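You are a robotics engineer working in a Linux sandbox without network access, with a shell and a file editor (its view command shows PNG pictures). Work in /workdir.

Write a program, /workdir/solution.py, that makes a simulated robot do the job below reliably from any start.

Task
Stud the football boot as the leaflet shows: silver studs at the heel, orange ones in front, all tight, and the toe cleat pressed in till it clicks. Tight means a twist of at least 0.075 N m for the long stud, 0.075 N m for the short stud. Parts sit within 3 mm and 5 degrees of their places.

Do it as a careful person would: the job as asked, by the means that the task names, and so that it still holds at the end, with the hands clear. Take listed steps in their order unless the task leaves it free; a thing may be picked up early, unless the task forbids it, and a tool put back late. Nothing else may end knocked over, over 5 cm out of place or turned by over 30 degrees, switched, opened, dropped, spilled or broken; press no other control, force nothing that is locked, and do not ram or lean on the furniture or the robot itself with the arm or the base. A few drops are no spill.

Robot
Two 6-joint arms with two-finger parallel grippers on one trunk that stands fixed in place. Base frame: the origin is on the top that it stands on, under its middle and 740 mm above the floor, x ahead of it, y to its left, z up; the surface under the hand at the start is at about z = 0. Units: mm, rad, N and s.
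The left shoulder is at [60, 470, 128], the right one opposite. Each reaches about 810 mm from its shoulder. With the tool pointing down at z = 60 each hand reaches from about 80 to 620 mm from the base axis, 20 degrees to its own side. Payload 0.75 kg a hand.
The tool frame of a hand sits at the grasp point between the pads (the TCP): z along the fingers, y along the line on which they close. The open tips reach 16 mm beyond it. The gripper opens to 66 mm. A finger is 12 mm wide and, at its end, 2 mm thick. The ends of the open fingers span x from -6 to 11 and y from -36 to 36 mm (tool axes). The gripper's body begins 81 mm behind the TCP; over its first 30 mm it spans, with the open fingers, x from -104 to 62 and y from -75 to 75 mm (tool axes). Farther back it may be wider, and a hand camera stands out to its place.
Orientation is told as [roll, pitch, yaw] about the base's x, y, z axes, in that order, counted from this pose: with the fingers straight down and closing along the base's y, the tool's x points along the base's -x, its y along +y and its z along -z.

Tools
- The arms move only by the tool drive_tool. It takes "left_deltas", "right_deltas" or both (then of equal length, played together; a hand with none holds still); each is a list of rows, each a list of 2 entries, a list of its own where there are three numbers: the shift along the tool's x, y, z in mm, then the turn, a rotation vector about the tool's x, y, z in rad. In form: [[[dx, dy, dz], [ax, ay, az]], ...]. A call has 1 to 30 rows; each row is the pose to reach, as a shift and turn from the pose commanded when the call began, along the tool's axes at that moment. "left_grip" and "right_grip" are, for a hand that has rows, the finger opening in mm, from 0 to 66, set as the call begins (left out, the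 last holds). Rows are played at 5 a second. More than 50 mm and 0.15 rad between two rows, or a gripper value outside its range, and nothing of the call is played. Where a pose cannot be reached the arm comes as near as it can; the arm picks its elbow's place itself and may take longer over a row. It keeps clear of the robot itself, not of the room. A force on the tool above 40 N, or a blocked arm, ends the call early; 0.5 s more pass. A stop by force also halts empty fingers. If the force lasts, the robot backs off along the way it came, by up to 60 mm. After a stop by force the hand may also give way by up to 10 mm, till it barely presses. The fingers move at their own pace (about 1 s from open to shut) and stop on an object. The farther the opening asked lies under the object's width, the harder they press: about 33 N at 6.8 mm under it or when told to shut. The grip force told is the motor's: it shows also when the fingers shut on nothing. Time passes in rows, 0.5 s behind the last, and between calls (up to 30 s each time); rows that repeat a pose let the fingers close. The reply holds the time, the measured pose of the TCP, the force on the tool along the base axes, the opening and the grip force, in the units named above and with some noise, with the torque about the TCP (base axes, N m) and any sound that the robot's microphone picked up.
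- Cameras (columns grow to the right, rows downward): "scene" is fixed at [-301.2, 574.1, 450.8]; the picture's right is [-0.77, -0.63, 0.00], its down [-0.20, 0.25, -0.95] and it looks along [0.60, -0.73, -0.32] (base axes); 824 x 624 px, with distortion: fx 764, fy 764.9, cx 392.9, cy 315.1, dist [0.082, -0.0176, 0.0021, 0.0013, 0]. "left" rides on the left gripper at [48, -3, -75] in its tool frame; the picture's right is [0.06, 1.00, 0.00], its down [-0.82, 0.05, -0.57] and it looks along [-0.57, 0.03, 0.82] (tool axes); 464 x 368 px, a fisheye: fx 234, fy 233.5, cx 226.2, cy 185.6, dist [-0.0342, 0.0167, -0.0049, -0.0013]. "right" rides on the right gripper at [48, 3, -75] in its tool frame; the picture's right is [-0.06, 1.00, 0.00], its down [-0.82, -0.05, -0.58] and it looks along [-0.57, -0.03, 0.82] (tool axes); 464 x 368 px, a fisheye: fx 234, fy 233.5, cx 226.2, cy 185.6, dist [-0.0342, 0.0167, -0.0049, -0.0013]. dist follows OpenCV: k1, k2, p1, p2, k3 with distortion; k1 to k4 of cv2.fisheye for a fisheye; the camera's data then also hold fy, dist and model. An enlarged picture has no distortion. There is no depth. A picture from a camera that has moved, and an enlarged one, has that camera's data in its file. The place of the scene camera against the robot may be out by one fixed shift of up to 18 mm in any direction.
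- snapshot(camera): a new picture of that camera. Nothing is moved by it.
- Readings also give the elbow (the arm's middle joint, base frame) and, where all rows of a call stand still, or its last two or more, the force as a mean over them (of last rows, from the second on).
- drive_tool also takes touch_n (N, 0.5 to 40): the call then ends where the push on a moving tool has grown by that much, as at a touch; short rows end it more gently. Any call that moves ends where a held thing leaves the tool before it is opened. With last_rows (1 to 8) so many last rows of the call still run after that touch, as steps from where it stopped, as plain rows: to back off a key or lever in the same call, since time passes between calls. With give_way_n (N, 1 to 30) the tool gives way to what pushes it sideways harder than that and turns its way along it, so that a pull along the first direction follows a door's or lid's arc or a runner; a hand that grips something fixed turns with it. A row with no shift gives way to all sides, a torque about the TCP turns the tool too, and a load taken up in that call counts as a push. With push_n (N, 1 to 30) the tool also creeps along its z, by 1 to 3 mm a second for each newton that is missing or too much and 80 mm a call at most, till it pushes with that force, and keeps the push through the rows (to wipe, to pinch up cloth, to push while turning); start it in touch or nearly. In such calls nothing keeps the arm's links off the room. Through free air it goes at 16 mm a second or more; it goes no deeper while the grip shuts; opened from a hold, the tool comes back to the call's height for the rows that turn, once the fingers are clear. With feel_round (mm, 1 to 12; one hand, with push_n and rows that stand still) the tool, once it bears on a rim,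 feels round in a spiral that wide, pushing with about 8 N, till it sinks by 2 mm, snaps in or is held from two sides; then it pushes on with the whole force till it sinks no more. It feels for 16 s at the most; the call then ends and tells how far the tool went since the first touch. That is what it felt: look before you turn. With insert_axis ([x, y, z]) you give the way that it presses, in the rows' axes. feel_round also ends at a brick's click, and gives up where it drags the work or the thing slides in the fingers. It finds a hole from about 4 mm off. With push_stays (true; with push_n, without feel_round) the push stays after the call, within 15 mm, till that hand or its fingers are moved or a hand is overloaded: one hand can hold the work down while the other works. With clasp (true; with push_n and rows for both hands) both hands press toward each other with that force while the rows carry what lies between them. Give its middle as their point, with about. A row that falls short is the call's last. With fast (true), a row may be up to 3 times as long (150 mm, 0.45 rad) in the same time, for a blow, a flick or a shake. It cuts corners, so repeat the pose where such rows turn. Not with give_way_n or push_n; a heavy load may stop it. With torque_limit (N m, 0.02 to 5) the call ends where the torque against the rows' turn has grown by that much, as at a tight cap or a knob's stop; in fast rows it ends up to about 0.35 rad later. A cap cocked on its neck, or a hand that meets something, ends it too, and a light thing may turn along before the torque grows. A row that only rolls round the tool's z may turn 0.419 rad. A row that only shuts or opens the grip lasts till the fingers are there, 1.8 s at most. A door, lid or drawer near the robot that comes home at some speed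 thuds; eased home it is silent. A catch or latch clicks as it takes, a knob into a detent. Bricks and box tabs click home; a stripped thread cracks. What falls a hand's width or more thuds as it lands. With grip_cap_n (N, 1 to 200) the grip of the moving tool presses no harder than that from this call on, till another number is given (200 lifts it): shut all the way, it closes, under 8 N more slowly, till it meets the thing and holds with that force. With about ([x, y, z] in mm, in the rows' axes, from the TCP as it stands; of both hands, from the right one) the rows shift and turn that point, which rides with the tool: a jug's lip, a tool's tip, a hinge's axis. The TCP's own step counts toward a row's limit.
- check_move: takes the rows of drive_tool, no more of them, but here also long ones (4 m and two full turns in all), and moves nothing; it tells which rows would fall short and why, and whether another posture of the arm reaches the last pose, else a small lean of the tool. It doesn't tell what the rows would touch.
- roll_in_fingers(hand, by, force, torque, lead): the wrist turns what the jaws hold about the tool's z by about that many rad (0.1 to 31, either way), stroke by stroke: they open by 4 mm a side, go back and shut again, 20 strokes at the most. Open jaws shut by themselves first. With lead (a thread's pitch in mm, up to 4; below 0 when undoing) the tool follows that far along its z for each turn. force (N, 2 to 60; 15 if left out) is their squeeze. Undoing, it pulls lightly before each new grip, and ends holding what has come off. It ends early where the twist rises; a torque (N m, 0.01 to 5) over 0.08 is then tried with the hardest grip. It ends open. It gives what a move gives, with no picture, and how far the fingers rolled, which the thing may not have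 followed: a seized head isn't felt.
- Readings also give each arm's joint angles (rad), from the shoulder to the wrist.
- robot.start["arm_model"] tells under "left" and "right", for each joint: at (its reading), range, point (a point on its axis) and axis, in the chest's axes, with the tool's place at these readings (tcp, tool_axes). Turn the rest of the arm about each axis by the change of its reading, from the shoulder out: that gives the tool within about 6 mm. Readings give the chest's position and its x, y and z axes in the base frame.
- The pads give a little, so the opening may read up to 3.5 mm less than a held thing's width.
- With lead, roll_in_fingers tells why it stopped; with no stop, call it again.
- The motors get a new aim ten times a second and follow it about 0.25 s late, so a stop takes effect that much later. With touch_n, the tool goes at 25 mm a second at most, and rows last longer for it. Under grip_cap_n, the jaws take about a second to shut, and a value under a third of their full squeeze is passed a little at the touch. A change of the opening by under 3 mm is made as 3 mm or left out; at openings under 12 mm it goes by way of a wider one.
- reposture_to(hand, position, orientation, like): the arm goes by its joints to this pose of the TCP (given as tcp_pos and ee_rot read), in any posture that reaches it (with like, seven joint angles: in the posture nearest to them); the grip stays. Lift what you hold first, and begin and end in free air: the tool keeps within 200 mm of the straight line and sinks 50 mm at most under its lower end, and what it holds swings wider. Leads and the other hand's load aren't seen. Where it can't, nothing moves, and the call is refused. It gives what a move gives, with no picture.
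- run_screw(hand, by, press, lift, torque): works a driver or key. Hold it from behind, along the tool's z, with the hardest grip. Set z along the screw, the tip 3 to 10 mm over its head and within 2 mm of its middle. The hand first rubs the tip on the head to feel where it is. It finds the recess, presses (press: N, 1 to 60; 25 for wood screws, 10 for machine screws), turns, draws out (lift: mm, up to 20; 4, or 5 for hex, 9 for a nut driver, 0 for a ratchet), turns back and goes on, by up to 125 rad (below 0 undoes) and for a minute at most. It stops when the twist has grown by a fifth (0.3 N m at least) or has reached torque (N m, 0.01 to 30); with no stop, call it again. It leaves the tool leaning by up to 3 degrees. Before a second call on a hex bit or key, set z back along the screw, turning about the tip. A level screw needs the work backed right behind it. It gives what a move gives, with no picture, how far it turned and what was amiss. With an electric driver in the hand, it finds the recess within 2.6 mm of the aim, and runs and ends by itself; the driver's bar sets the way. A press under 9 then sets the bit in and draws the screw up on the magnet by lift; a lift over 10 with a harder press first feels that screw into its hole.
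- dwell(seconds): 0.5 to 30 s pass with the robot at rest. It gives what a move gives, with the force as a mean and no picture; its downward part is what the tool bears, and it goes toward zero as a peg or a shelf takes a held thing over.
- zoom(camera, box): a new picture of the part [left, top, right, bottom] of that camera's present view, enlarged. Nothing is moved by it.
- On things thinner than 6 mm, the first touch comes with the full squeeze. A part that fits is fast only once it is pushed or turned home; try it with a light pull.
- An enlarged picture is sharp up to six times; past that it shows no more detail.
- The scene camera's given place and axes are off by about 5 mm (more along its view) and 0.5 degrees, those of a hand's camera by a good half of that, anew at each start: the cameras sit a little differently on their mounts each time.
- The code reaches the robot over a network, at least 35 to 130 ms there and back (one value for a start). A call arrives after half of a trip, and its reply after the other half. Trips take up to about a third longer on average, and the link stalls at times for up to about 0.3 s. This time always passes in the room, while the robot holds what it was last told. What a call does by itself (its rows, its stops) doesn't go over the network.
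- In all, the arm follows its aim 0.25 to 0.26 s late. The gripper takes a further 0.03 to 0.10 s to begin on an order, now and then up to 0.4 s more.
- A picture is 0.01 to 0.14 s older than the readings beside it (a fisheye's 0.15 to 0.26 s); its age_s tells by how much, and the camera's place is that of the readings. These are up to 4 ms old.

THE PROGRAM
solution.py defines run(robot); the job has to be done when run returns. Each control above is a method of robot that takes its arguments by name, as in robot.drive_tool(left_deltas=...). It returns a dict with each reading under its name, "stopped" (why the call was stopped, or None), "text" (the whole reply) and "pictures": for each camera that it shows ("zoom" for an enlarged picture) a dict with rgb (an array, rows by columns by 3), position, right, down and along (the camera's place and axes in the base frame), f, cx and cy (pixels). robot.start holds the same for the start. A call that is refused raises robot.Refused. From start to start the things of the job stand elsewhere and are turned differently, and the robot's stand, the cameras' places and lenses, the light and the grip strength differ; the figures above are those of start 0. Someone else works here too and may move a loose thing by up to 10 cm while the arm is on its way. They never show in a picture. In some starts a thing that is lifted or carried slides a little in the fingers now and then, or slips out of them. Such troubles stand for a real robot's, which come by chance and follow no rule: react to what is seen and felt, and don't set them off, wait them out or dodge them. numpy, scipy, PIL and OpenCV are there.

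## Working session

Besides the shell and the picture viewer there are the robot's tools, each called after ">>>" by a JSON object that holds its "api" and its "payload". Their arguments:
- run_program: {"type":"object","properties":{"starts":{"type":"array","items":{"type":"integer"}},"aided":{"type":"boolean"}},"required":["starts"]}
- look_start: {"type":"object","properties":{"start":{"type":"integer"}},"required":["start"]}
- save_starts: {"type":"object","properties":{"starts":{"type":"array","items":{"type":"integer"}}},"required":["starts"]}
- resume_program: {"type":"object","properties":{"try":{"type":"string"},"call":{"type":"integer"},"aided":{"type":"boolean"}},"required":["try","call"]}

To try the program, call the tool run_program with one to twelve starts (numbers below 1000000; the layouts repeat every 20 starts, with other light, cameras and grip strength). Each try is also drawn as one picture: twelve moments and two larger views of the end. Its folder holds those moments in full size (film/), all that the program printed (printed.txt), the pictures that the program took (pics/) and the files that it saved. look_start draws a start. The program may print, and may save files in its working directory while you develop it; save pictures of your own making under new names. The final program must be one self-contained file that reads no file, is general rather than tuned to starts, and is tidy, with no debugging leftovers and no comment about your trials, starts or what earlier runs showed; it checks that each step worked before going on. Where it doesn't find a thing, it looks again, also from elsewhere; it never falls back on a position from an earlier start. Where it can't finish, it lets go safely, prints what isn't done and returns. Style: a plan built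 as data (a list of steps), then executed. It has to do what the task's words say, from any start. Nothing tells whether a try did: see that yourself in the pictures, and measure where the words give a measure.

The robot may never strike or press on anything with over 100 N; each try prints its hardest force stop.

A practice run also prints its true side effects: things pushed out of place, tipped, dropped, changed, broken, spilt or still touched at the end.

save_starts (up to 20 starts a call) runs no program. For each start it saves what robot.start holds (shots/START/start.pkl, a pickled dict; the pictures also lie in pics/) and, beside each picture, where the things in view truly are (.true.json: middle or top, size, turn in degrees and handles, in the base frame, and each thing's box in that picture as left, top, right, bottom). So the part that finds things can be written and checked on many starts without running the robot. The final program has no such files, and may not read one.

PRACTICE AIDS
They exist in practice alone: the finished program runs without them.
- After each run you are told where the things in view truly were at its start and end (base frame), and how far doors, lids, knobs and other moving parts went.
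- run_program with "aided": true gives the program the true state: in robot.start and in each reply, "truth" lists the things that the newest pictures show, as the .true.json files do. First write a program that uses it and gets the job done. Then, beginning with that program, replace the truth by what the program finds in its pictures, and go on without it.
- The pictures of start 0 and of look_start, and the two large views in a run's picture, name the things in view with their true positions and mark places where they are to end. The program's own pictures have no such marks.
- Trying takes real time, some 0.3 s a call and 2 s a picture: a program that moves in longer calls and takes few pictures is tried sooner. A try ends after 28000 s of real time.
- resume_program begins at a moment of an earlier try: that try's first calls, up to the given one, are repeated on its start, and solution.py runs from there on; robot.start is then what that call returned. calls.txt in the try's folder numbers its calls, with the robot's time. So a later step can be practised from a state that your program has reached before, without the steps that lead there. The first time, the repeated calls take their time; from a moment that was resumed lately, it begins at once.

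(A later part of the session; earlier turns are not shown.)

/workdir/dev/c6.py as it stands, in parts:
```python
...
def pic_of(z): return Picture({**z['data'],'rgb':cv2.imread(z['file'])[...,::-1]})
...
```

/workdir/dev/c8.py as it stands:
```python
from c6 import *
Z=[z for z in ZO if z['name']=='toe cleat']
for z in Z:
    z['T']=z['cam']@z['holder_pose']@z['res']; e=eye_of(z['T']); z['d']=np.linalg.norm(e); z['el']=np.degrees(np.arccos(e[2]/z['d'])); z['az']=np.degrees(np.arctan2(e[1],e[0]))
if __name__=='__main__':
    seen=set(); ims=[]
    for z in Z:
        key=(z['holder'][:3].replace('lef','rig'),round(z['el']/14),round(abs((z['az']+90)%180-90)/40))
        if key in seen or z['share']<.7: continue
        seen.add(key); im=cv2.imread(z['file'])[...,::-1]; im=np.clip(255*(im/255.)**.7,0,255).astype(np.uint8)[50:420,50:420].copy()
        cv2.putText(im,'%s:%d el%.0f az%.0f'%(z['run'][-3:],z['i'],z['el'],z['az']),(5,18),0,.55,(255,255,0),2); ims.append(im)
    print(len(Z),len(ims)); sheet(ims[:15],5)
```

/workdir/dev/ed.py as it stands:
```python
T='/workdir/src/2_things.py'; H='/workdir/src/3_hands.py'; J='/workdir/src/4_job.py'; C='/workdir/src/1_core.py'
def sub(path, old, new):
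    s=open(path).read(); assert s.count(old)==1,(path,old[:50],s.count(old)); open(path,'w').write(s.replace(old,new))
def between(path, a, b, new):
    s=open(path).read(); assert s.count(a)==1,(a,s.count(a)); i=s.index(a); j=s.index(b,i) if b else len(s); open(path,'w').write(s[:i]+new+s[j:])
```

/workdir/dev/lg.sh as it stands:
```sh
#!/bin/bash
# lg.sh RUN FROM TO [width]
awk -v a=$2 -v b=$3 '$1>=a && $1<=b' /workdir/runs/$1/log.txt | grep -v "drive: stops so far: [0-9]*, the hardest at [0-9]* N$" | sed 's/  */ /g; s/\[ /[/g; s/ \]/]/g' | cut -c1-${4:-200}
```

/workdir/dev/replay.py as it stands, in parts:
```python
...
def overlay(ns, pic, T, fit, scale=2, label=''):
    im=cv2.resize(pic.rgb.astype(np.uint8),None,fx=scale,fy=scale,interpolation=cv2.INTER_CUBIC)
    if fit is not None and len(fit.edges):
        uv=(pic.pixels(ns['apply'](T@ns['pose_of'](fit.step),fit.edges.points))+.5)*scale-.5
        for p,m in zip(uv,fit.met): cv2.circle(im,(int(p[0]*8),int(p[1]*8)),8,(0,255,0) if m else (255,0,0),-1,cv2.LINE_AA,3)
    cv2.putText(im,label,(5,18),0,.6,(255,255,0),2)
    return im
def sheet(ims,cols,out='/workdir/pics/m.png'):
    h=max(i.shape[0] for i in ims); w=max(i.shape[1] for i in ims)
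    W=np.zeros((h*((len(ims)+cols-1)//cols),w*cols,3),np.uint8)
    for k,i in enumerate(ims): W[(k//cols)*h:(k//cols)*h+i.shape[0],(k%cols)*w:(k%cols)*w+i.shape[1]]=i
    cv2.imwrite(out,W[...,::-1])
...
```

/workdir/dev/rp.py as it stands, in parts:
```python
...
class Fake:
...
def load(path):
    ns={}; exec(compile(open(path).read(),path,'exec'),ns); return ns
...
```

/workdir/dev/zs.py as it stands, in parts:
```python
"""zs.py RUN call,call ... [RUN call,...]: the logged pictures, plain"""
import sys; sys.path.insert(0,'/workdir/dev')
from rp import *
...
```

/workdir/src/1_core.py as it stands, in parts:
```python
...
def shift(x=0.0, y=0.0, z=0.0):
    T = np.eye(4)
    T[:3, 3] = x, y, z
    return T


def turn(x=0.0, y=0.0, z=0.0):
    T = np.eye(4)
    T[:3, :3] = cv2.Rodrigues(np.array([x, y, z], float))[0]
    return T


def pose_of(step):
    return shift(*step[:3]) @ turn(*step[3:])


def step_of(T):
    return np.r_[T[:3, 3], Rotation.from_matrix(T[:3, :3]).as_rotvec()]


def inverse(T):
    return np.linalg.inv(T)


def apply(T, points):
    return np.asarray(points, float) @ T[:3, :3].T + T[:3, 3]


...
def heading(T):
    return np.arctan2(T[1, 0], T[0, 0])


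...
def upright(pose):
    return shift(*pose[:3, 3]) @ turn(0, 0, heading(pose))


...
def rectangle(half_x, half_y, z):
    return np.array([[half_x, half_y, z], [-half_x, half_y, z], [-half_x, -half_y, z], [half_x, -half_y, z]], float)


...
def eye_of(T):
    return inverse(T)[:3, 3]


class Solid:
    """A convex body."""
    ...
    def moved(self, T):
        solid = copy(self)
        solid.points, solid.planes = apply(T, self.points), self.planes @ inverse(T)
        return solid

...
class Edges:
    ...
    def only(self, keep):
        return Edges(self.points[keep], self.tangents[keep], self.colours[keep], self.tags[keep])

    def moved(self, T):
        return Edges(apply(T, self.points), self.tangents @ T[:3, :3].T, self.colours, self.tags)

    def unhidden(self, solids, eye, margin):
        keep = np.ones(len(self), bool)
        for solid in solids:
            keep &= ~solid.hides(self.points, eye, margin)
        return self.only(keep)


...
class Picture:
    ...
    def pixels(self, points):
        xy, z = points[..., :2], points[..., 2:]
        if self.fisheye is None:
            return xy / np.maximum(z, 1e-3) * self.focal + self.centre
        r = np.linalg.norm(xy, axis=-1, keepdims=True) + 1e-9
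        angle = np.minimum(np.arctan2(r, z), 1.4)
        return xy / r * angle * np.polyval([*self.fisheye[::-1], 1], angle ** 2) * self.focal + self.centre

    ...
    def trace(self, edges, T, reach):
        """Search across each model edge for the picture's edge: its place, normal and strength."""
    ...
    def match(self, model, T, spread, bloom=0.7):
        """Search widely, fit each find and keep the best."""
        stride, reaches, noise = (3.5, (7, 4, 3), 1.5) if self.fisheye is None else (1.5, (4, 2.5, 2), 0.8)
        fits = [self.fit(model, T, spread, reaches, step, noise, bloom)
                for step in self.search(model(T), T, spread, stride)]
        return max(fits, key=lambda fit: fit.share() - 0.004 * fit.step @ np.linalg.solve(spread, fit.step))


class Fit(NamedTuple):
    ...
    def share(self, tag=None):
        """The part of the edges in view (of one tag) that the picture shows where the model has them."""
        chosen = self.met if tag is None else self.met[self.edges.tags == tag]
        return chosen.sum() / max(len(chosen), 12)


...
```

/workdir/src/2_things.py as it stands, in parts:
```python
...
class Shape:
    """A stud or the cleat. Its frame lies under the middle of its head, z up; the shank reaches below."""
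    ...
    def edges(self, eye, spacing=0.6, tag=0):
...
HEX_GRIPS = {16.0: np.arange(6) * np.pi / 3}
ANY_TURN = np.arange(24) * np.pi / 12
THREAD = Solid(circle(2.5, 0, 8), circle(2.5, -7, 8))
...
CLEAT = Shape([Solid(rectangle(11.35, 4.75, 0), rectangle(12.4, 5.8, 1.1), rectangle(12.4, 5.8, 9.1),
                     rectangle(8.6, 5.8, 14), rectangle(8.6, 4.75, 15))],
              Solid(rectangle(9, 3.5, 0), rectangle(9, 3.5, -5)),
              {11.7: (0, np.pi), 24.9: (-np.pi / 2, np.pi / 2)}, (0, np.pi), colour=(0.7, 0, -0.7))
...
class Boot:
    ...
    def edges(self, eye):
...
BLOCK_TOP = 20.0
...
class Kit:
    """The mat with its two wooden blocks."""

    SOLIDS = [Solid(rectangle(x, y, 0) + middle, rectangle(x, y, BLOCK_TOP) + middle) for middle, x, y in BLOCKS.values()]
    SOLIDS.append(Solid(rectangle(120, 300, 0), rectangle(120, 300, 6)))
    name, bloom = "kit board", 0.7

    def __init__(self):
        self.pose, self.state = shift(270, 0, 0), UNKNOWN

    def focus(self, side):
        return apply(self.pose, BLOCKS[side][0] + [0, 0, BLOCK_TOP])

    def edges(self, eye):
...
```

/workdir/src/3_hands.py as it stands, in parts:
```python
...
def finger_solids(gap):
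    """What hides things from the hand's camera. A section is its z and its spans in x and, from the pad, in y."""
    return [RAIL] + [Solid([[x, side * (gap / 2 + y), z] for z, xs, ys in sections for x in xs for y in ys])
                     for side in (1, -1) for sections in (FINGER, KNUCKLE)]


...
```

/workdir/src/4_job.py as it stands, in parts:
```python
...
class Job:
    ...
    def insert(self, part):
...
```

View /workdir/pics/m.png

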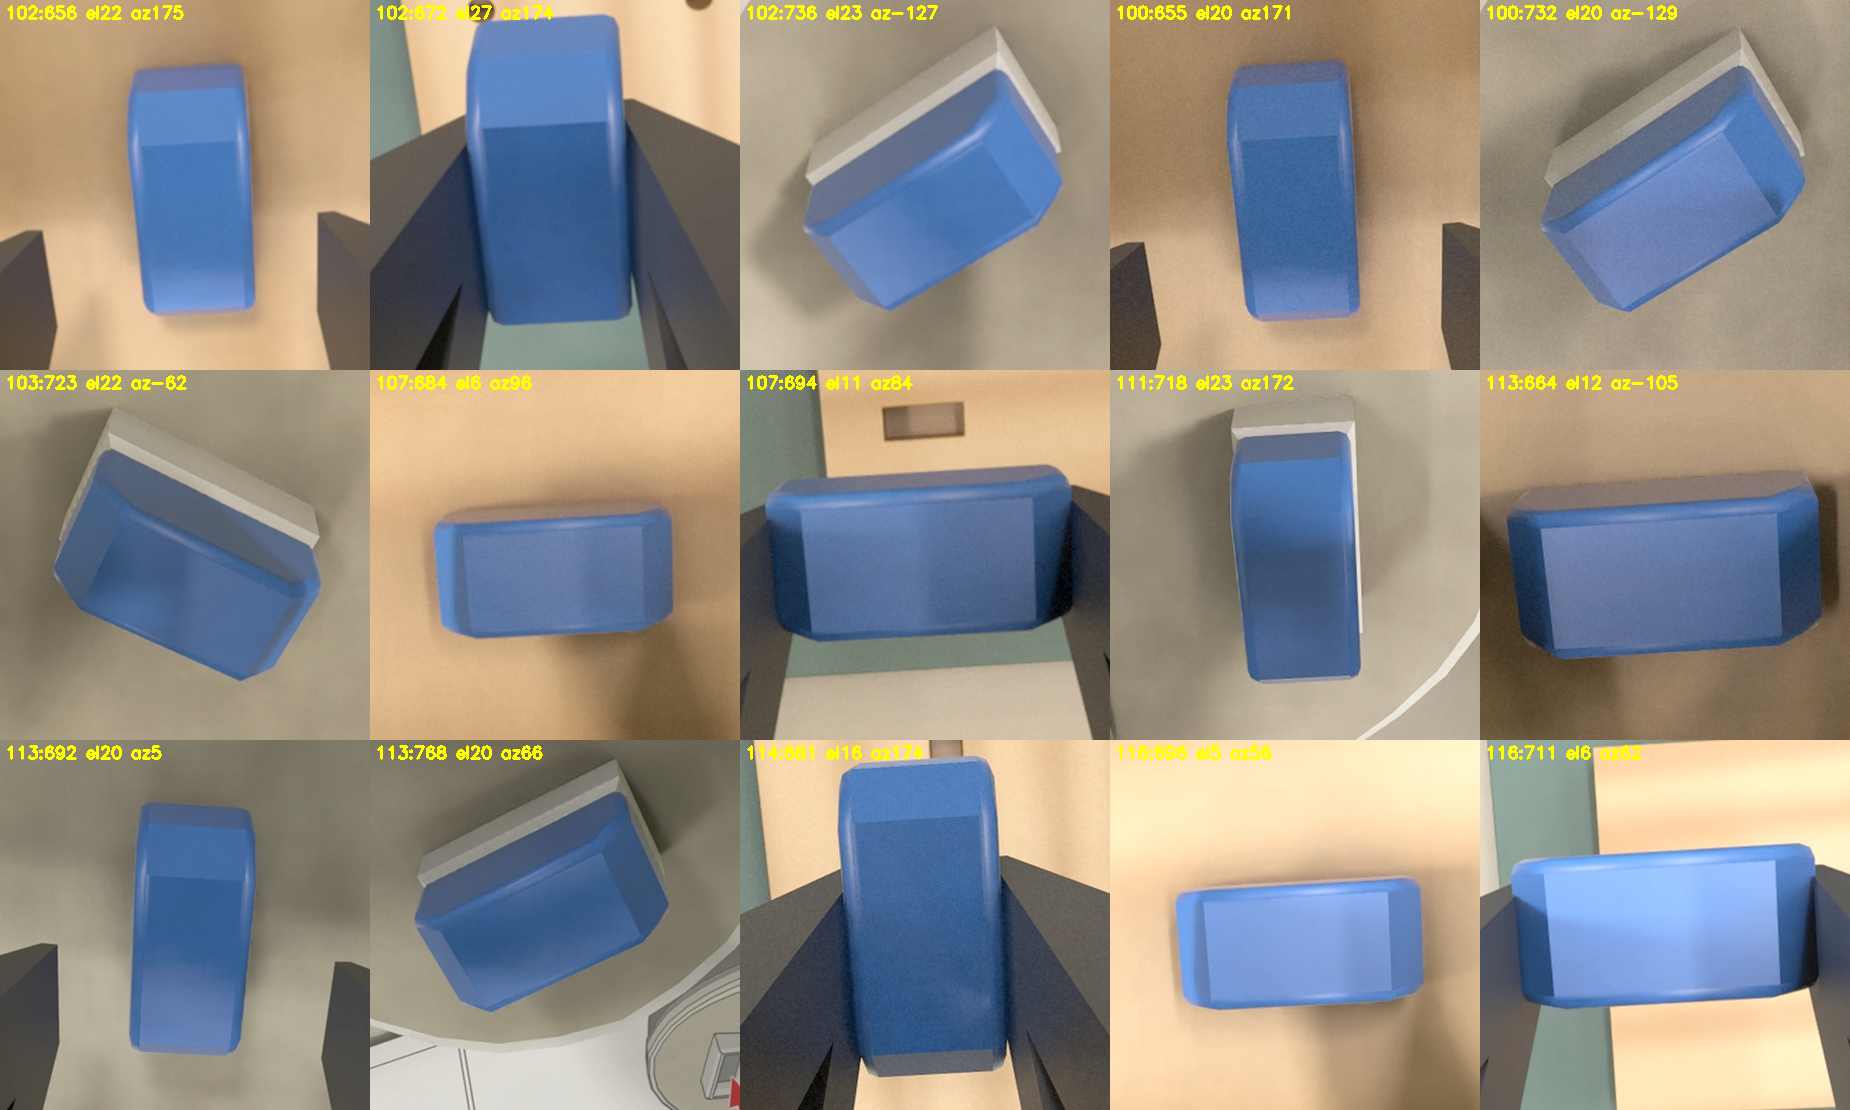

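```bash
cd /workdir && cat > dev/c9.py <<'EOF'
from c8 import *
from scipy.optimize import least_squares
from scipy.sparse import lil_matrix
rng=np.random.default_rng(0)
Z=[z for z in Z if z['d']<125 and z['share']>0.7 and z['run'][-3:] not in ('107','119','114') or (z['d']<125 and z['share']>.7 and z['holder']=='kit board')]
bk=[z for z in Z if z['holder'] in('boot','kit board')]; hd=[z for z in Z if 'hand' in z['holder']]
print(len(bk),len(hd))
pick=list(rng.choice(bk,min(26,len(bk)),replace=False))+list(rng.choice(hd,12,replace=False))
views=[(pic_of(z),z['T'] if 'hand' in z['holder'] or z['holder']=='boot' else z['cam']@z['holder_pose']@shift(*z['res'][:2,3],BLOCK_TOP)@turn(0,0,heading(z['res'])),z) for z in pick]
P=np.array([12.4,5.8,4.75,8.6,9,15,1.0])
def model(P):
    L,W,Wi,Lt,Hw,H,e=P
    k=np.tan(np.arctan2(L-Lt,H-Hw)/2); k2=np.tan((np.pi/2-np.arctan2(L-Lt,H-Hw))/2)
    s=np.vstack([rectangle(L,Wi,0),rectangle(L,Wi,Hw),rectangle(Lt,Wi,H),rectangle(L-e,W,e),rectangle(L-e,W,Hw-e*k),rectangle(Lt-e*k2,W,H-e)])
    c=[np.array([[sx*x,-Wi,z],[sx*x,Wi,z]]) for sx in(1,-1) for x,z in((Lt,H),(L,Hw))]
    return [s],c
n=len(P); P0=P.copy(); D=np.zeros((len(views),6))
def shape(P):
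    s,c=model(P); return Shape([Solid(x) for x in s],THREAD,HEX_GRIPS,ANY_TURN,(0.7,0,-0.7),c)
def segd(f,L):
    a,b=L[:-1],L[1:]; d=b-a; t=np.clip(((f[:,None]-a)*d).sum(2)/(d*d).sum(1),0,1); r=f[:,None]-a-t[...,None]*d
    k=(r*r).sum(2).argmin(1); i=np.arange(len(f)); return (d[k,0]*r[i,k,1]-d[k,1]*r[i,k,0])/np.linalg.norm(d[k],axis=1)
for reach in (12,9,5,3,3):
    data=[]; S=shape(P)
    for (pic,T,z),d in zip(views,D):
        Tn=T@pose_of(d); E=S.edges(eye_of(Tn),0.6)
        E=E.moved(Tn).unhidden([s.moved(inverse(z['mount'])) for s in finger_solids(z['gap'])],np.zeros(3),0.5).moved(inverse(Tn))
        if z['holder']=='kit board': E=E.only(E.points[:,2]>7)
        f,_,s=pic.trace(E,Tn,reach); ok=s>2; uv=pic.pixels(apply(Tn,E.points))
        which=np.where(E.tags==0,-1,np.argmin([np.abs(segd(uv,pic.pixels(apply(Tn,c)))) for c in model(P)[1]],0))
        data.append((f[ok],which[ok]))
    def one(P,e,pic,T,z,f,w):
        s,c=model(P); Tn=T@pose_of(e); out=np.zeros(len(f))
        hs=[ConvexHull(pic.pixels(apply(Tn,x))).equations for x in s]
        out[w<0]=np.min([(f[w<0]@h[:,:2].T+h[:,2]).max(1) for h in hs],0)
        for k,cc in enumerate(c):
            if (w==k).any(): out[w==k]=segd(f[w==k],pic.pixels(apply(Tn,cc)))
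        return np.r_[out,e/([1,1,1,.05,.05,.05] if 'hand' in z['holder'] else [1,1,.5,.01,.01,.05])*reach/4]
    def res(x): return np.concatenate([one(x[:n],e,pic,T,z,*dd) for (pic,T,z),e,dd in zip(views,x[n:].reshape(-1,6),data)]+[(x[:n]-P0)*.3])
    sp=lil_matrix((sum(len(f)+6 for f,_ in data)+n,n+D.size)); sp[:,:n]=1; a=0
    for k,(f,_) in enumerate(data): sp[a:a+len(f)+6,n+6*k:n+6*k+6]=1; a+=len(f)+6
    s=least_squares(res,np.r_[P,D.ravel()],loss='soft_l1',f_scale=reach/4,max_nfev=15,x_scale='jac',jac_sparsity=sp); P=s.x[:n]; D=s.x[n:].reshape(-1,6)
    print(P,np.median(np.abs(s.fun)))
print(model(P)[0][0][::4])
for (pic,T,z),d in zip(views,D): print(z['run'][-3:],z['holder'][:3],round(z['el']),d*[1,1,1,57,57,57])
ims=[]; S=shape(P)
for (pic,T,z),d in list(zip(views,D))[::4][:10]:
    E=S.edges(eye_of(T@pose_of(d)),0.8); ims.append(overlay(ns,pic,T,Fit(d,None,E,np.ones(len(E),bool)),1)[50:420,50:420])
sheet(ims,5)
EOF
cd dev && time python c9.py
```

```text
41 41
[12.57  5.95  5.16  9.07  8.13 13.49  0.68] 0.3047501771178389
[12.61  5.96  5.13  9.1   8.05 13.35  0.71] 0.2671671607339212
[12.61  5.96  5.15  9.1   8.04 13.3   0.72] 0.22516268223924385
[12.62  5.96  5.09  9.09  8.05 13.28  0.69] 0.19362195844644248
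[12.62  5.96  5.08  9.09  8.05 13.28  0.7 ] 0.1855237343460061
[[12.62  5.08  0.  ]
 [12.62  5.08  8.05]
 [ 9.09  5.08 13.28]
 [11.92  5.96  0.7 ]
 [11.92  5.96  7.84]
 [ 8.72  5.96 12.58]]
116 boo 23 [0.24 0.09 0.37 0.34 1.52 0.1 ]
111 kit 26 [ 0.24  0.03  0.28 -0.06 -0.54  0.2 ]
116 boo 24 [0.27 0.37 0.71 1.72 0.68 0.6 ]
100 boo 23 [ 0.15 -0.16  1.48 -0.84 -0.92 -0.28]
116 kit 5 [-0.28  0.19  0.29  0.49  0.34 -0.22]
119 kit 15 [ 0.54 -0.02  0.71 -0.05 -0.41 -0.1 ]
116 boo 23 [0.42 0.71 0.02 3.15 1.45 0.44]
125 kit 21 [-0.08  0.05  0.23 -0.01  3.33 -0.05]
116 boo 23 [ 0.44  0.61 -0.09  2.63  1.73  0.48]
116 boo 23 [ 0.94  0.43 -1.17  1.44  0.46  0.33]
116 boo 23 [ 0.42  0.8  -0.02  3.57  1.59  0.42]
125 boo 22 [ 0.23 -0.19  0.18  1.44 -0.91  0.2 ]
102 kit 27 [ 0.1   0.05  0.32  0.03 -0.33  0.09]
102 boo 23 [ 0.28  0.28  0.02 -1.13 -0.72 -0.13]
103 kit 22 [ 0.88 -0.21  0.04 -0.42 -0.66 -0.16]
118 kit 27 [ 0.1   0.   -0.49  0.   -0.26 -0.03]
116 boo 23 [0.27 0.05 0.35 0.17 1.38 0.06]
116 boo 23 [ 0.61  0.08 -0.21  0.16 -0.51  0.1 ]
116 boo 23 [ 0.85  0.15 -1.09  0.49  0.83  0.28]
112 kit 25 [0.13 0.05 0.28 0.13 0.25 0.02]
100 boo 20 [ 0.33  0.34 -0.24 -0.79 -0.83 -0.08]
125 boo 20 [ 0.58 -0.13 -0.36 -0.58 -0.61 -0.14]
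116 boo 23 [ 0.86  0.2  -1.12  0.61  0.89  0.35]
116 boo 22 [ 0.53  0.26 -0.28  0.83  0.71  0.3 ]
114 kit 10 [-0.3   0.1   0.67  0.01 -0.48 -0.15]
116 boo 23 [ 0.88  0.18 -1.13  0.51  0.83  0.38]
118 rig 26 [ 0.53 -0.18  0.38 -0.05 -0.82 -0.43]
111 rig 27 [ 0.37 -0.1   0.81 -0.07 -0.98  0.03]
116 rig 6 [ 0.2  -0.1   2.24 -1.96 -0.18  0.08]
117 rig 26 [ 0.51 -0.1   0.26  0.11 -0.47  0.06]
117 rig 26 [ 0.43 -0.19  0.46 -0.05 -0.55 -0.33]
117 rig 25 [ 0.43 -0.17  0.34 -0.09 -0.1  -0.19]
125 rig 26 [0.25 0.02 0.55 0.13 1.31 0.15]
125 rig 26 [0.27 0.02 0.5  0.15 1.33 0.13]
112 rig 28 [ 0.95 -0.08  0.1   0.09 -4.11 -0.11]
112 rig 30 [ 1.13 -0.09  0.18 -0.11 -5.85  0.04]
125 rig 26 [ 0.33 -0.02  0.5   0.05  0.76  0.04]
125 rig 26 [ 0.22 -0.02  0.63  0.07  1.21  0.02]
real	0m12.259s
user	0m11.778s
sys	0m0.212s
```

View /workdir/pics/m.png

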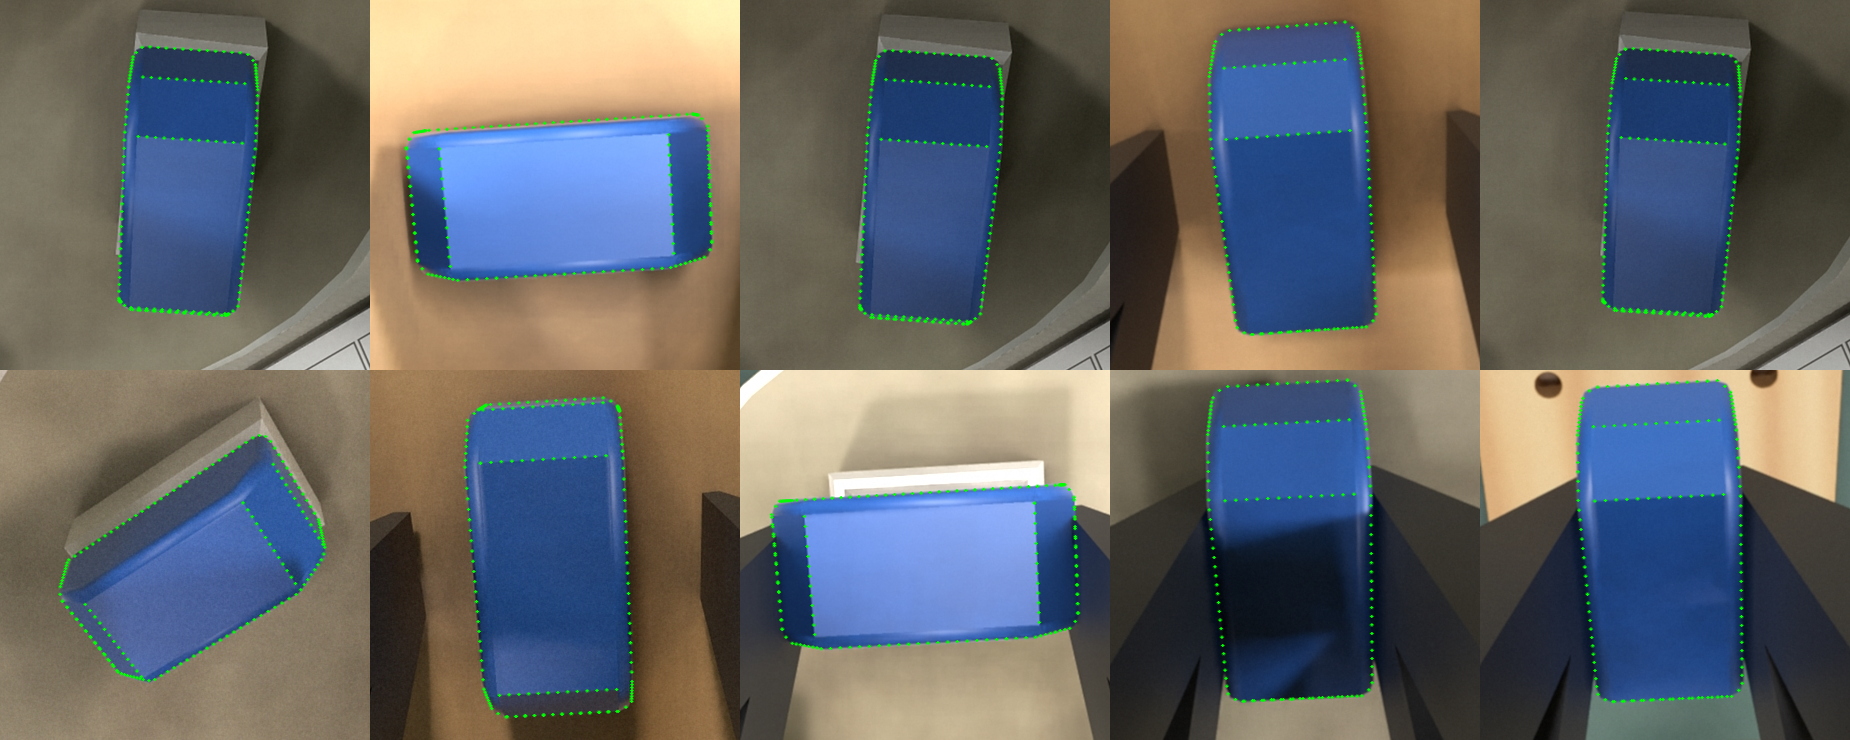

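```bash
cd /workdir && PYTHONPATH=dev python - <<'EOF'
from ed import *
between(T,'CLEAT = Shape(','\n# Places on the boot','''CLEAT = Shape([Solid(rectangle(12.55, 5.05, 0), rectangle(12.55, 5.05, 8), rectangle(9.05, 5.05, 13.2),
                     rectangle(11.85, 5.95, 0.7), rectangle(11.85, 5.95, 7.8), rectangle(8.7, 5.95, 12.5))],
              Solid(rectangle(9, 3.5, 0), rectangle(9, 3.5, -5)),
              {11.7: (0, np.pi), 24.9: (-np.pi / 2, np.pi / 2)}, (0, np.pi), colour=(0.7, 0, -0.7),
              creases=[[[x, -5, z], [x, 5, z]] for x, z in ((-12.55, 8), (-9.05, 13.2), (9.05, 13.2), (12.55, 8))])
''')
EOF
cat > dev/c10.py <<'EOF'
from c8 import *
last={}
def meas(z,local,spread):
    fingers=[s.moved(inverse(z['mount'])) for s in finger_solids(z['gap'])]
    def model(pose): return CLEAT.edges(eye_of(pose)).moved(pose).unhidden(fingers,np.zeros(3),0.4).moved(inverse(pose))
    fit=pic_of(z).match(model,z['cam']@z['holder_pose']@local,spread,2.5)
    return local@pose_of(fit.step),fit
prev=None
for z in Z:
    if sys.argv[1:] and z['run'][-3:] not in sys.argv[1:]: continue
    key=(z['run'],z['holder'])
    local=z['local']
    if 'hand' in z['holder'] and prev==key: local=cur
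    elif 'hand' in z['holder']: first=local
    res,fit=meas(z,local,z['spread']); cur=res if fit.share()>.6 else local
    if 'hand' in z['holder']:
        f=lambda r: np.r_[r[:3,3]-first[:3,3],np.degrees(step_of(r@inverse(first))[3:])]
    else: f=lambda r: np.r_[r[:3,3],np.degrees(step_of(inverse(upright(r))@r)[3:5])]
    if prev!=key or 'hand' not in z['holder'] or z['i']%3==0:
        print(z['run'][-3:],z['i'],z['holder'][:3],'el%2.0f'%z['el'],'old %.2f'%z['share'],f(z['res']).round(1),'new %.2f'%fit.share(),f(res).round(1))
    prev=key
EOF
cd dev && python c10.py 107 114 119 116 | sed 's/  */ /g' | awk 'NR<=95'
```

```text
107 684 kit el 8 old 0.51 [ -64.7 -233.5 22.2 -0.5 -0.1] new 0.92 [ -64.7 -232.5 21.4 -0. 0.2]
107 684 kit el 6 old 0.72 [ -65.6 -234.2 16.3 -3. 1.4] new 0.92 [ -64.7 -232.5 21.4 -0. 0.2]
107 691 kit el 9 old 0.53 [ -62.6 -234. 13.7 -0.3 0. ] new 0.84 [ -64.5 -232.2 20.8 -0.1 0.2]
107 691 kit el 8 old 0.60 [ -63.5 -234.1 13.6 -1.2 -0.2] new 0.84 [ -64.5 -232.2 20.9 -0.3 0.3]
107 694 rig el11 old 0.85 [ 0.4 -0.1 2. 0.2 1.7 -0.2] new 0.93 [ 1.4 0. -1.2 -0. -0.5 -0.4]
107 699 rig el11 old 0.90 [ 0.3 -0.1 2.4 0.2 2. -0.2] new 0.96 [ 1.4 0. -1.1 -0.2 -0. -0.4]
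107 720 boo el32 old 0.90 [112.2 -3.8 -1.3 -0. -0.1] new 0.86 [112.5 -3.4 -1.1 -0. -0.1]
107 732 boo el31 old 0.58 [113.1 -3.7 -1. -0. -0. ] new 0.46 [113.4 -3.4 -0.9 -0. -0. ]
107 732 boo el31 old 0.58 [113.1 -3.7 -1. -0. -0. ] new 0.42 [113.4 -6.4 -1. -0.1 0.6]
107 738 boo el31 old 0.28 [113.6 -9.3 -1.9 0. -0.1] new 0.26 [107.3 -9.2 -1.5 -0.2 1.7]
107 738 boo el31 old 0.28 [113.8 -9.2 -2.3 -0. -0. ] new 0.28 [105.5 -10.8 2.2 -0.1 2.3]
107 744 kit el23 old 0.30 [ -62.8 -230.8 20.5 -0.1 0.2] new 0.22 [ -67.3 -230.1 19.2 -0. -0.6]
107 744 kit el24 old 0.30 [ -62.8 -230.8 20.4 -0.3 0.7] new 0.33 [ -64.9 -232.5 4.1 0.1 -3.2]
107 750 boo el19 old 0.26 [113.6 -8. -1.6 0. -0. ] new 0.25 [110.6 -1.5 -2. 0. -2.3]
107 750 boo el19 old 0.26 [113.6 -8.1 -1.6 -0.1 0. ] new 0.35 [114.2 -3.1 -6.1 -0.5 -2.7]
107 756 kit el22 old 0.29 [ -62.4 -234. 20.4 0. 0.1] new 0.22 [ -67. -234.3 20.2 0. 0.3]
107 756 kit el22 old 0.29 [ -62.4 -234. 20.3 0. 0.3] new 0.30 [ -65.3 -231.7 6. -1.2 -1.1]
114 676 kit el 9 old 0.96 [ -64.4 -232.2 18.5 -0.3 0.2] new 0.97 [ -64.9 -232.2 21.5 -0.5 -0. ]
114 678 kit el10 old 0.91 [ -64.3 -232.3 18.9 -0.3 0. ] new 0.96 [ -64.8 -232.3 21.3 -0.2 -0.1]
114 681 rig el16 old 0.80 [ 1.4 0. -0.5 0.4 6.1 0. ] new 0.99 [ 1.3 -0.1 -1.5 0.6 -0.2 0.2]
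114 696 rig el11 old 0.94 [ 0.3 -0.2 0.5 0.6 0.2 0.3] new 0.82 [ 1. -0.1 -1.2 0.4 -0.7 0. ]
114 706 boo el28 old 0.97 [-19.3 0.5 -3.6 -0.4 -0.1] new 1.00 [-19.5 0.3 -1.8 0.1 0.8]
114 710 boo el34 old 0.97 [-19.4 0.1 -3.9 -0. -0. ] new 0.98 [-19.8 0. -2. -0. 0.4]
114 714 lef el29 old 0.94 [-0.1 -0. -0.6 -0.1 -4.3 -0.1] new 0.97 [ 0.2 0. -2. -0.1 -0.7 -0.1]
114 744 lef el28 old 0.94 [-0.1 0.1 -0.9 -0.4 -5.6 -0.4] new 0.98 [ 0.3 0. -2.1 -0.2 -0.6 -0.1]
114 762 lef el28 old 0.94 [-0. 0.1 -1.1 -0.4 -5.5 -0.4] new 0.98 [ 0.3 0. -2.2 -0.2 -0.6 -0.1]
114 765 lef el28 old 0.95 [-0. 0. -1.1 -0.3 -5.5 -0.3] new 0.98 [ 0.3 0. -2.2 -0.2 -0.6 -0.1]
114 768 lef el28 old 0.94 [-0. 0.1 -1.1 -0.4 -5.5 -0.3] new 0.98 [ 0.3 0. -2.2 -0.2 -0.6 -0.1]
114 771 lef el27 old 0.95 [-0.1 0. -1.2 -0.4 -6.6 -0.3] new 0.98 [ 0.3 0. -2.2 -0.2 -0.6 -0.1]
114 774 lef el28 old 0.94 [-0. 0. -1.1 -0.4 -5.6 -0.3] new 0.98 [ 0.3 0. -2.2 -0.2 -0.6 -0.1]
114 777 lef el27 old 0.95 [-0.1 0.1 -1.2 -0.5 -6.7 -0.3] new 0.98 [ 0.3 0. -2.2 -0.2 -0.6 -0.1]
114 792 lef el27 old 0.95 [-0.1 0. -1.2 -0.5 -6.5 -0.2] new 0.98 [ 0.3 0. -2.2 -0.2 -0.7 -0.1]
114 795 lef el27 old 0.95 [-0.1 0. -1.2 -0.5 -6.8 -0.2] new 0.98 [ 0.3 0. -2.2 -0.2 -0.6 -0.1]
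114 798 lef el28 old 0.94 [-0.1 0.1 -1.1 -0.5 -5.9 -0.3] new 0.98 [ 0.3 0. -2.2 -0.2 -0.6 -0.1]
114 801 lef el28 old 0.94 [-0.1 0.1 -1.1 -0.5 -5.7 -0.3] new 0.98 [ 0.3 0. -2.2 -0.2 -0.7 -0.1]
114 804 lef el27 old 0.95 [-0.1 0.1 -1.2 -0.5 -6.9 -0.3] new 0.98 [ 0.3 0. -2.2 -0.3 -0.7 -0.1]
114 837 lef el28 old 0.94 [-0.1 0.1 -1. -0.5 -5.9 -0.4] new 0.98 [ 0.3 0. -2.1 -0.3 -0.7 -0.2]
114 870 lef el28 old 0.94 [-0.1 0.1 -0.9 -0.5 -5.8 -0.4] new 0.98 [ 0.3 0. -2.1 -0.3 -0.7 -0.2]
114 921 lef el27 old 0.95 [-0.2 0.1 -1.1 -0.6 -7.2 -0.2] new 0.98 [ 0.3 0. -2.2 -0.3 -0.8 -0.2]
116 696 kit el 5 old 0.82 [ -65. -233. 19.5 -0.2 -0. ] new 0.98 [ -64.7 -233. 21.3 -1.3 0.3]
116 702 kit el 5 old 0.76 [ -64.4 -232.9 18.9 0.2 -0. ] new 0.94 [ -64.6 -232.9 20.9 -0.4 0.2]
116 711 rig el 6 old 0.92 [ 0.2 -0.2 2.9 0.1 2.2 -0.1] new 0.93 [ 1.2 -0.1 0.1 0.2 0. -0. ]
116 729 rig el 6 old 0.93 [ 0.1 -0.3 2.6 0.3 1.5 0.1] new 0.97 [ 1.1 -0.1 -0.1 0.4 -0.3 0.1]
116 759 boo el23 old 0.91 [111.3 -7. -1.1 0.3 0.4] new 0.97 [111.4 -7.4 -1. 0.4 0. ]
116 809 boo el23 old 0.89 [109.4 -9.2 -4.1 -0.7 0.3] new 0.99 [109.8 -9.8 -4.5 0.7 0.8]
116 815 boo el24 old 0.94 [110. -9.5 -3.4 -0.3 0.2] new 0.94 [110.2 -9.6 -2.4 0.8 0.9]
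116 827 boo el23 old 0.91 [110.2 -9.4 -2.5 -0.1 -0.3] new 0.99 [110.6 -9.6 -2. 1.8 1.1]
116 833 boo el22 old 0.89 [110.7 -8.9 -1.5 1.1 0.3] new 0.95 [110.9 -9.3 -1.6 1.8 1.1]
116 845 boo el23 old 0.88 [111.3 -9.3 -1.4 2.1 0. ] new 0.96 [111.3 -9.3 -0.5 2.1 1.4]
116 851 boo el24 old 0.92 [110.9 -8.9 -1.1 1.7 0.3] new 0.93 [111. -9.4 -1.3 2. 1. ]
116 862 boo el23 old 0.88 [111.6 -9.2 -1.1 2.2 0.1] new 0.95 [111.6 -9.2 -0.2 2.4 1.5]
116 868 boo el24 old 0.91 [110.8 -9.2 -0.7 2. 0.3] new 0.96 [110.9 -9.6 -0.8 2.2 1.1]
116 880 boo el23 old 0.86 [110.6 -9.8 0.3 -0.2 -0.3] new 1.00 [111.2 -10. 0.8 2.8 1. ]
116 886 boo el23 old 0.91 [110.9 -8.7 -0.2 2. 0.2] new 0.93 [111. -9.2 -0.4 2.2 1.1]
116 896 boo el23 old 0.85 [111.5 -9. -0.2 2.3 0.1] new 1.00 [111.7 -9.2 0.4 2.8 1.2]
116 902 boo el23 old 0.90 [110.9 -8.7 -0.2 1.7 0.3] new 0.90 [111.1 -9.2 -0.5 2.2 1.2]
116 912 boo el23 old 0.88 [111.2 -8.8 0.3 -0.1 -0.3] new 1.00 [111.8 -9. 0.8 3. 1.3]
116 918 boo el23 old 0.90 [110.8 -8.7 -0. 1.9 0.3] new 0.91 [110.9 -9.2 -0.4 2.2 1.1]
116 929 boo el23 old 0.85 [111.1 -8.8 0.5 0.4 -0.3] new 1.00 [111.7 -9. 0.9 2.9 1.3]
116 935 boo el23 old 0.90 [111.1 -8.7 0.3 2. 0.3] new 0.91 [111.2 -9.3 -0.1 2.3 1.1]
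116 945 boo el23 old 0.84 [111.1 -9. 0.9 -0.3 -0.2] new 1.00 [111.8 -9.2 1.3 3.1 1.2]
119 668 kit el15 old 0.79 [ -64.7 -232.2 21.4 -0.2 0.1] new 0.98 [ -64.4 -232.2 21.6 0. -0.1]
119 671 kit el18 old 0.62 [ -64.3 -232.2 20.3 0.1 0. ] new 0.91 [ -64.6 -232.3 21.1 -0.1 -0.1]
119 676 rig el27 old 0.80 [ 0.8 0. -0.8 0.1 9.4 0.2] new 1.00 [-0.3 -0. -0.9 0. 0. 0.1]
119 720 rig el32 old 0.82 [ 1.5 -0. -0.9 0.2 15.3 0. ] new 0.97 [-0.1 -0.1 -1.2 0.1 1.9 0.1]
119 759 rig el32 old 0.83 [ 2. -0.1 1.1 0.5 16.1 -0.1] new 0.94 [ 0.3 -0.1 1.1 0.3 2.2 0. ]
119 762 rig el32 old 0.83 [ 2. -0.1 1.1 0.6 16.1 -0.1] new 0.92 [ 0.3 -0.1 1.1 0.4 2.2 -0. ]
119 765 rig el32 old 0.81 [ 2. -0.1 1.1 0.8 16. -0.1] new 0.93 [ 0.3 -0.1 1. 0.5 2.3 -0. ]
119 768 rig el32 old 0.83 [ 2. -0.1 1.1 0.9 16. -0. ] new 0.94 [ 0.3 -0.2 1. 0.7 2.5 -0. ]
119 771 rig el32 old 0.83 [ 2. -0.1 1.1 0.9 15.9 0. ] new 0.94 [ 0.3 -0.2 1. 0.7 2.5 0. ]
119 834 rig el32 old 0.83 [ 2. -0.2 1.2 1.2 16.1 0.2] new 0.94 [ 0.4 -0.1 1. 0.7 2.9 0. ]
119 837 rig el32 old 0.83 [ 2. -0.2 1.2 1.2 16. 0.2] new 0.94 [ 0.4 -0.2 1. 0.7 3. 0. ]
119 840 rig el32 old 0.81 [ 2. -0.2 1.1 1.2 16. 0.2] new 0.94 [ 0.4 -0.2 1. 0.7 3. 0. ]
119 843 rig el32 old 0.81 [ 2. -0.2 1.1 1.2 15.9 0.2] new 0.91 [ 0.4 -0.2 1. 0.7 3. 0. ]
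119 846 rig el32 old 0.81 [ 2.1 -0.2 1.1 1.1 15.9 0.2] new 0.90 [ 0.4 -0.1 1. 0.6 3.1 0. ]
119 882 rig el33 old 0.83 [ 2.1 -0.1 1.3 0.6 16.5 0.1] new 0.94 [ 0.4 -0.1 1. 0.3 3.5 0.1]
119 912 rig el32 old 0.81 [ 2.1 -0.1 1.2 0.7 16.3 0. ] new 0.99 [ 0.5 -0.1 1. 0.3 3.8 0.1]
```

```bash
cd /workdir && python - <<'EOF'
import json,glob
f=sorted(glob.glob('shots/0/**/*scene*.true.json',recursive=True))[0]
for t in json.load(open(f)) if isinstance(json.load(open(f)),list) else json.load(open(f)).get('things',[]):
    print({k:v for k,v in t.items() if k not in('box',)})
EOF
dev/lg.sh 022_start107 684 735 170
```

```text
{'name': 'mounted football boot', 'centre': [220.0, 5.0, 85.0], 'size': [275.0, 120.0, 157.0], 'yaw': -65.0, 'tilt': 0, 'foot_top_z': [6.0, 163.0]}
{'name': 'long stud', 'centre': [255.0, 240.0, 25.0], 'size': [16.0, 18.0, 24.0], 'yaw': -90.0, 'tilt': 0, 'foot_top_z': [13.0, 37.0]}
{'name': 'long stud', 'centre': [195.0, 240.0, 25.0], 'size': [16.0, 18.0, 24.0], 'yaw': -90.0, 'tilt': 0, 'foot_top_z': [13.0, 37.0]}
{'name': 'short stud', 'centre': [270.0, -180.0, 23.0], 'size': [16.0, 18.0, 20.0], 'yaw': -90.0, 'tilt': 0, 'foot_top_z': [13.0, 33.0]}
{'name': 'short stud', 'centre': [215.0, -180.0, 23.0], 'size': [16.0, 18.0, 20.0], 'yaw': -90.0, 'tilt': 0, 'foot_top_z': [13.0, 33.0]}
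{'name': 'short stud', 'centre': [270.0, -235.0, 23.0], 'size': [16.0, 18.0, 20.0], 'yaw': -90.0, 'tilt': 0, 'foot_top_z': [13.0, 33.0]}
{'name': 'short stud', 'centre': [215.0, -235.0, 23.0], 'size': [16.0, 18.0, 20.0], 'yaw': -90.0, 'tilt': 0, 'foot_top_z': [13.0, 33.0]}
{'name': 'toe cleat', 'centre': [160.0, -207.0, 24.0], 'size': [12.0, 25.0, 20.0], 'yaw': -90.0, 'tilt': 0, 'foot_top_z': [15.0, 34.0]}
{'name': 'stud kit board', 'centre': [225.0, 25.0, 10.0], 'size': [600.0, 240.0, 20.0], 'yaw': -90.0, 'tilt': 0, 'foot_top_z': [0.0, 20.0]}
{'name': 'stud leaflet', 'centre': [520.0, 25.0, 133.0], 'size': [420.0, 193.0, 265.0], 'yaw': -90.0, 'tilt': 0, 'foot_top_z': [0.0, 265.0]}
 684 1077.8 measure toe cleat share 0.51 step [0.35 -1.03 2.16 -0.52 -0.11 0.02] local [-64.65 -233.53 22.16 0.02 0.53] in tool [-6.04 1.14 40.49] []
 684 1077.8 measure toe cleat share 0.72 step [-0.61 -1.67 -3.69 -2.97 1.37 -0.4] local [-65.61 -234.17 16.31 -0.44 3.27] in tool [-8.17 0.18 45.97] []
 686 1084.4 trim r [0.74 1.12 3.72] sag [-0.74 9.51 3.56 -0.93 3.35 -1.7] fr [1.5 1.16 1.1 1.36 1.35 0.79]
 687 1086.0 trim r [0.68 0.65 3.66] sag [-1.42 5.98 2.96 0.16 4.99 -1.52] fr [1.5 1.16 1.13 1.36 1.5 0.76]
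 688 1087.5 trim r [1.44 0.61 3.53] sag [-1.81 2.03 3.32 0.01 3.86 -2.12] fr [1.5 1.16 1.11 1.36 1.39 0.66]
 690 1090.3 trim r [1.4 0.75 3.23] sag [-2.54 -0.74 0.81 -0.95 4.74 0.66] fr [1.5 1.17 1.13 1.31 1.5 1.13]
 690 1090.3 settle r [1.4 0.75 3.23]
 691 1090.3 measure toe cleat share 0.53 step [3.01 0.24 -2.57 -0.27 0.04 0.48] local [-62.59 -233.96 13.74 0.04 0.27] in tool [-0.97 1.48 24.06] []
 691 1090.3 measure toe cleat share 0.60 step [2.14 0.1 -2.7 -1.21 -0.22 0.59] local [-63.46 -234.09 13.6 0.16 1.23] in tool [-1.14 0.61 24.14] []
 692 1094.5 grip (13.899999999999999, 4) q7 2.18 F [-2.1, -4.9, 13.7] T [-0.1, 0.26, 0.04] gap 23.80 30.00
 694 1097.4 measure toe cleat share 0.85 step [-0.09 0.87 -1.87 1.67 0.1 0.26] local [1.5 -0.09 20.61 89.77 13.33] in tool [1.5 -0.09 20.61] []
 694 1097.4 LODGE toe cleat 
 697 1108.4 track r boot True share 0.92 n 151 step [1.11 -0.33 -0.44] pose [308.93 -55.35 162.4 17.2 0.12]
 699 1109.9 measure toe cleat share 0.90 step [-0. 0. -0.34 0.34 0.01 -0.02] local [1.42 -0.09 20.95 89.8 12.99] in tool [1.42 -0.09 20.95] []
 700 1109.9 track r boot True share 0.87 n 100 step [-0.68 -0.38 0.43] pose [308.87 -55.44 162.42 17.17 0.12]
 702 1113.6 trim r [-0.18 -0.33 -0.3] sag [0.33 22.81 7.69 -0.77 -0.12 1.22] fr [1.49 1.12 1.11 1.5 1.42 0.87]
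 702 1113.6 settle r [-0.18 -0.33 -0.3]
 703 1113.6 track r boot True share 0.84 n 90 step [0.63 -0.28 0.97] pose [309.04 -55.47 162.43 17.19 0.12]
 703 1113.6 off_seat [0.91 6.4]
 704 1115.1 trim r [0.46 0.89 0.1] sag [0.49 23.94 5.67 -0.94 -0. 1.86] fr [1.5 1.12 1. 1.5 1.42 0.98]
 705 1116.3 trim r [-1.03 -0.94 0.71] sag [0.67 23.48 5.45 -0.97 2.34 0.65] fr [1.5 1.12 1. 1.5 1.2 0.77]
 706 1117.5 trim r [-0.05 0.05 0.32] sag [0.84 22.96 6.08 -1.29 1.75 0.08] fr [1.5 1.12 0.96 1.5 1.14 0.87]
 706 1117.5 settle r [-0.05 0.05 0.32]
 707 1117.5 track r boot True share 0.89 n 74 step [0.56 -0.15 0.37] pose [309.31 -55.24 162.44 17.18 0.12]
 707 1117.5 off_seat [0.66 7.91]
 708 1119.4 trim r [0.52 0.43 -0.4] sag [0.84 22.96 6.08 -1.29 1.75 0.08] fr [1.5 1.12 0.96 1.5 1.14 0.87]
 709 1119.4 track r boot True share 0.74 n 54 step [-0.31 0.07 -0.14] pose [309.35 -55.2 162.44 17.19 0.12]
 710 1119.4 measure toe cleat share 0.90 step [-0.02 -0.05 0.13 -0.36 0.03 -0.03] local [1.4 -0.1 20.82 89.83 13.35] in tool [1.4 -0.1 20.82] []
 710 1119.4 off_seat [0.93 1.47]
 711 1123.2 push False q7 -2.46 F [-0.3, 0.4, 31.4] T [-0.35, 0.06, -0.07] gap 23.80 30.20
 712 1124.4 drive: heard: thud
 712 1124.4 grip (36.9,) q7 -2.46 F [2.4, 5.8, 25.4] T [-0.51, -0.11, -0.02] gap 36.30 0.00
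 714 1127.2 renew r [-1.33 0.5 4.9 -7.55 -11.1 -1.25]
 715 1129.4 PRESS toe cleat
 717 1135.4 track r boot True share 0.91 n 338 step [0.62 -1.13 -0.03] pose [310.19 -55.44 162.45 17.19 0.11]
 719 1137.3 track r boot True share 0.92 n 357 step [-0.86 0.14 0.65] pose [310.18 -55.5 162.48 17.17 0.1]
 720 1137.3 measure toe cleat share 0.90 step [-2.82 1.06 0.62 -0.02 -0.06 0.29] local [112.16 -3.78 -1.28 -89.71 0.06] in tool [-5.42 2.36 32.11] []
 722 1140.4 trim r [-0.42 0.44 2.15] sag [0.16 20.86 4.19 -0.31 2.94 2.05] fr [1.4 1.07 1.5 1.5 1.5 0.77]
 723 1141.6 trim r [0.52 -0.13 -1.85] sag [-0.24 20.17 7.74 -0.05 0.5 2.4] fr [1.32 1.07 1.31 1.5 1.27 0.83]
 724 1142.8 trim r [0.24 -0.35 -1.54] sag [-0.27 19.36 11.12 -0.63 -1.31 1.9] fr [1.32 1.07 1.49 1.5 1.44 0.74]
 725 1144.0 trim r [0.77 0.62 -5.06] sag [-0.65 22.63 10.84 0.05 -1.99 2.35] fr [1.4 1.07 1.48 1.5 1.5 0.67]
 726 1145.7 trim r [0.08 0.08 8.36] sag [-0.48 20.43 5.33 -0.44 -0.04 2.61] fr [1.4 1.07 1.18 1.5 1.31 0.71]
 726 1145.7 !! SETBACK the right hand does not get to its place
 726 1145.7 RECOVER
 727 1147.9 PRESS toe cleat
 729 1149.1 track r boot True share 0.91 n 367 step [1.38 0.61 0.16] pose [311.59 -55.04 162.47 17.17 0.05]
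 731 1151.1 track r boot True share 0.90 n 374 step [-0.7 0.19 -2.84] pose [311.24 -55.21 162.44 17.17 0.07]
 732 1151.1 measure toe cleat share 0.58 step [-0.1 0.96 0.27 -0.02 -0. -0.25] local [113.12 -3.68 -1.01 -89.96 0.02] in tool [-1.73 -0.53 36.84] []
 732 1151.1 measure toe cleat share 0.58 step [-0.1 0.96 0.27 -0.02 -0. -0.26] local [113.12 -3.68 -1.01 -89.97 0.02] in tool [-1.73 -0.53 36.84] []
 732 1151.1 !! SETBACK the toe cleat does not stand in its place
 732 1151.1 RECOVER
 733 1155.3 SEEK toe cleat
 735 1156.4 track r boot True share 0.88 n 442 step [0.15 -0.22 2.16] pose [311.57 -55.71 162.51 17.09 0.06]
```

```bash
cd /workdir && cat dev/zs.py | head -20; python - <<'EOF'
import sys; sys.path.insert(0,'/workdir/dev')
from rp import *
F=Fake('022_start107')
ims=[]
for i in (699,700,707,709,710,719,720,732):
    im=cv2.imread(F.files[i])[...,::-1].copy(); im=np.clip(255*(im/255.)**.8,0,255).astype(np.uint8); cv2.putText(im,str(i),(5,18),0,.6,(255,255,0),2); ims.append(im)
sheet(ims,4)
EOF
```

```text
"""zs.py RUN call,call ... [RUN call,...]: the logged pictures, plain"""
import sys; sys.path.insert(0,'/workdir/dev')
from rp import *
ims=[]
for run,calls in zip(sys.argv[1::2],sys.argv[2::2]):
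    F=Fake(run)
    for i in map(int,calls.split(',')):
        im=cv2.imread(F.files[i])[...,::-1].copy(); im=cv2.resize(im,(400,int(400*im.shape[0]/im.shape[1]))); cv2.putText(im,f'{run[-3:]}:{i}',(5,18),0,.6,(255,255,0),2); ims.append(im)
sheet(ims,4)
```

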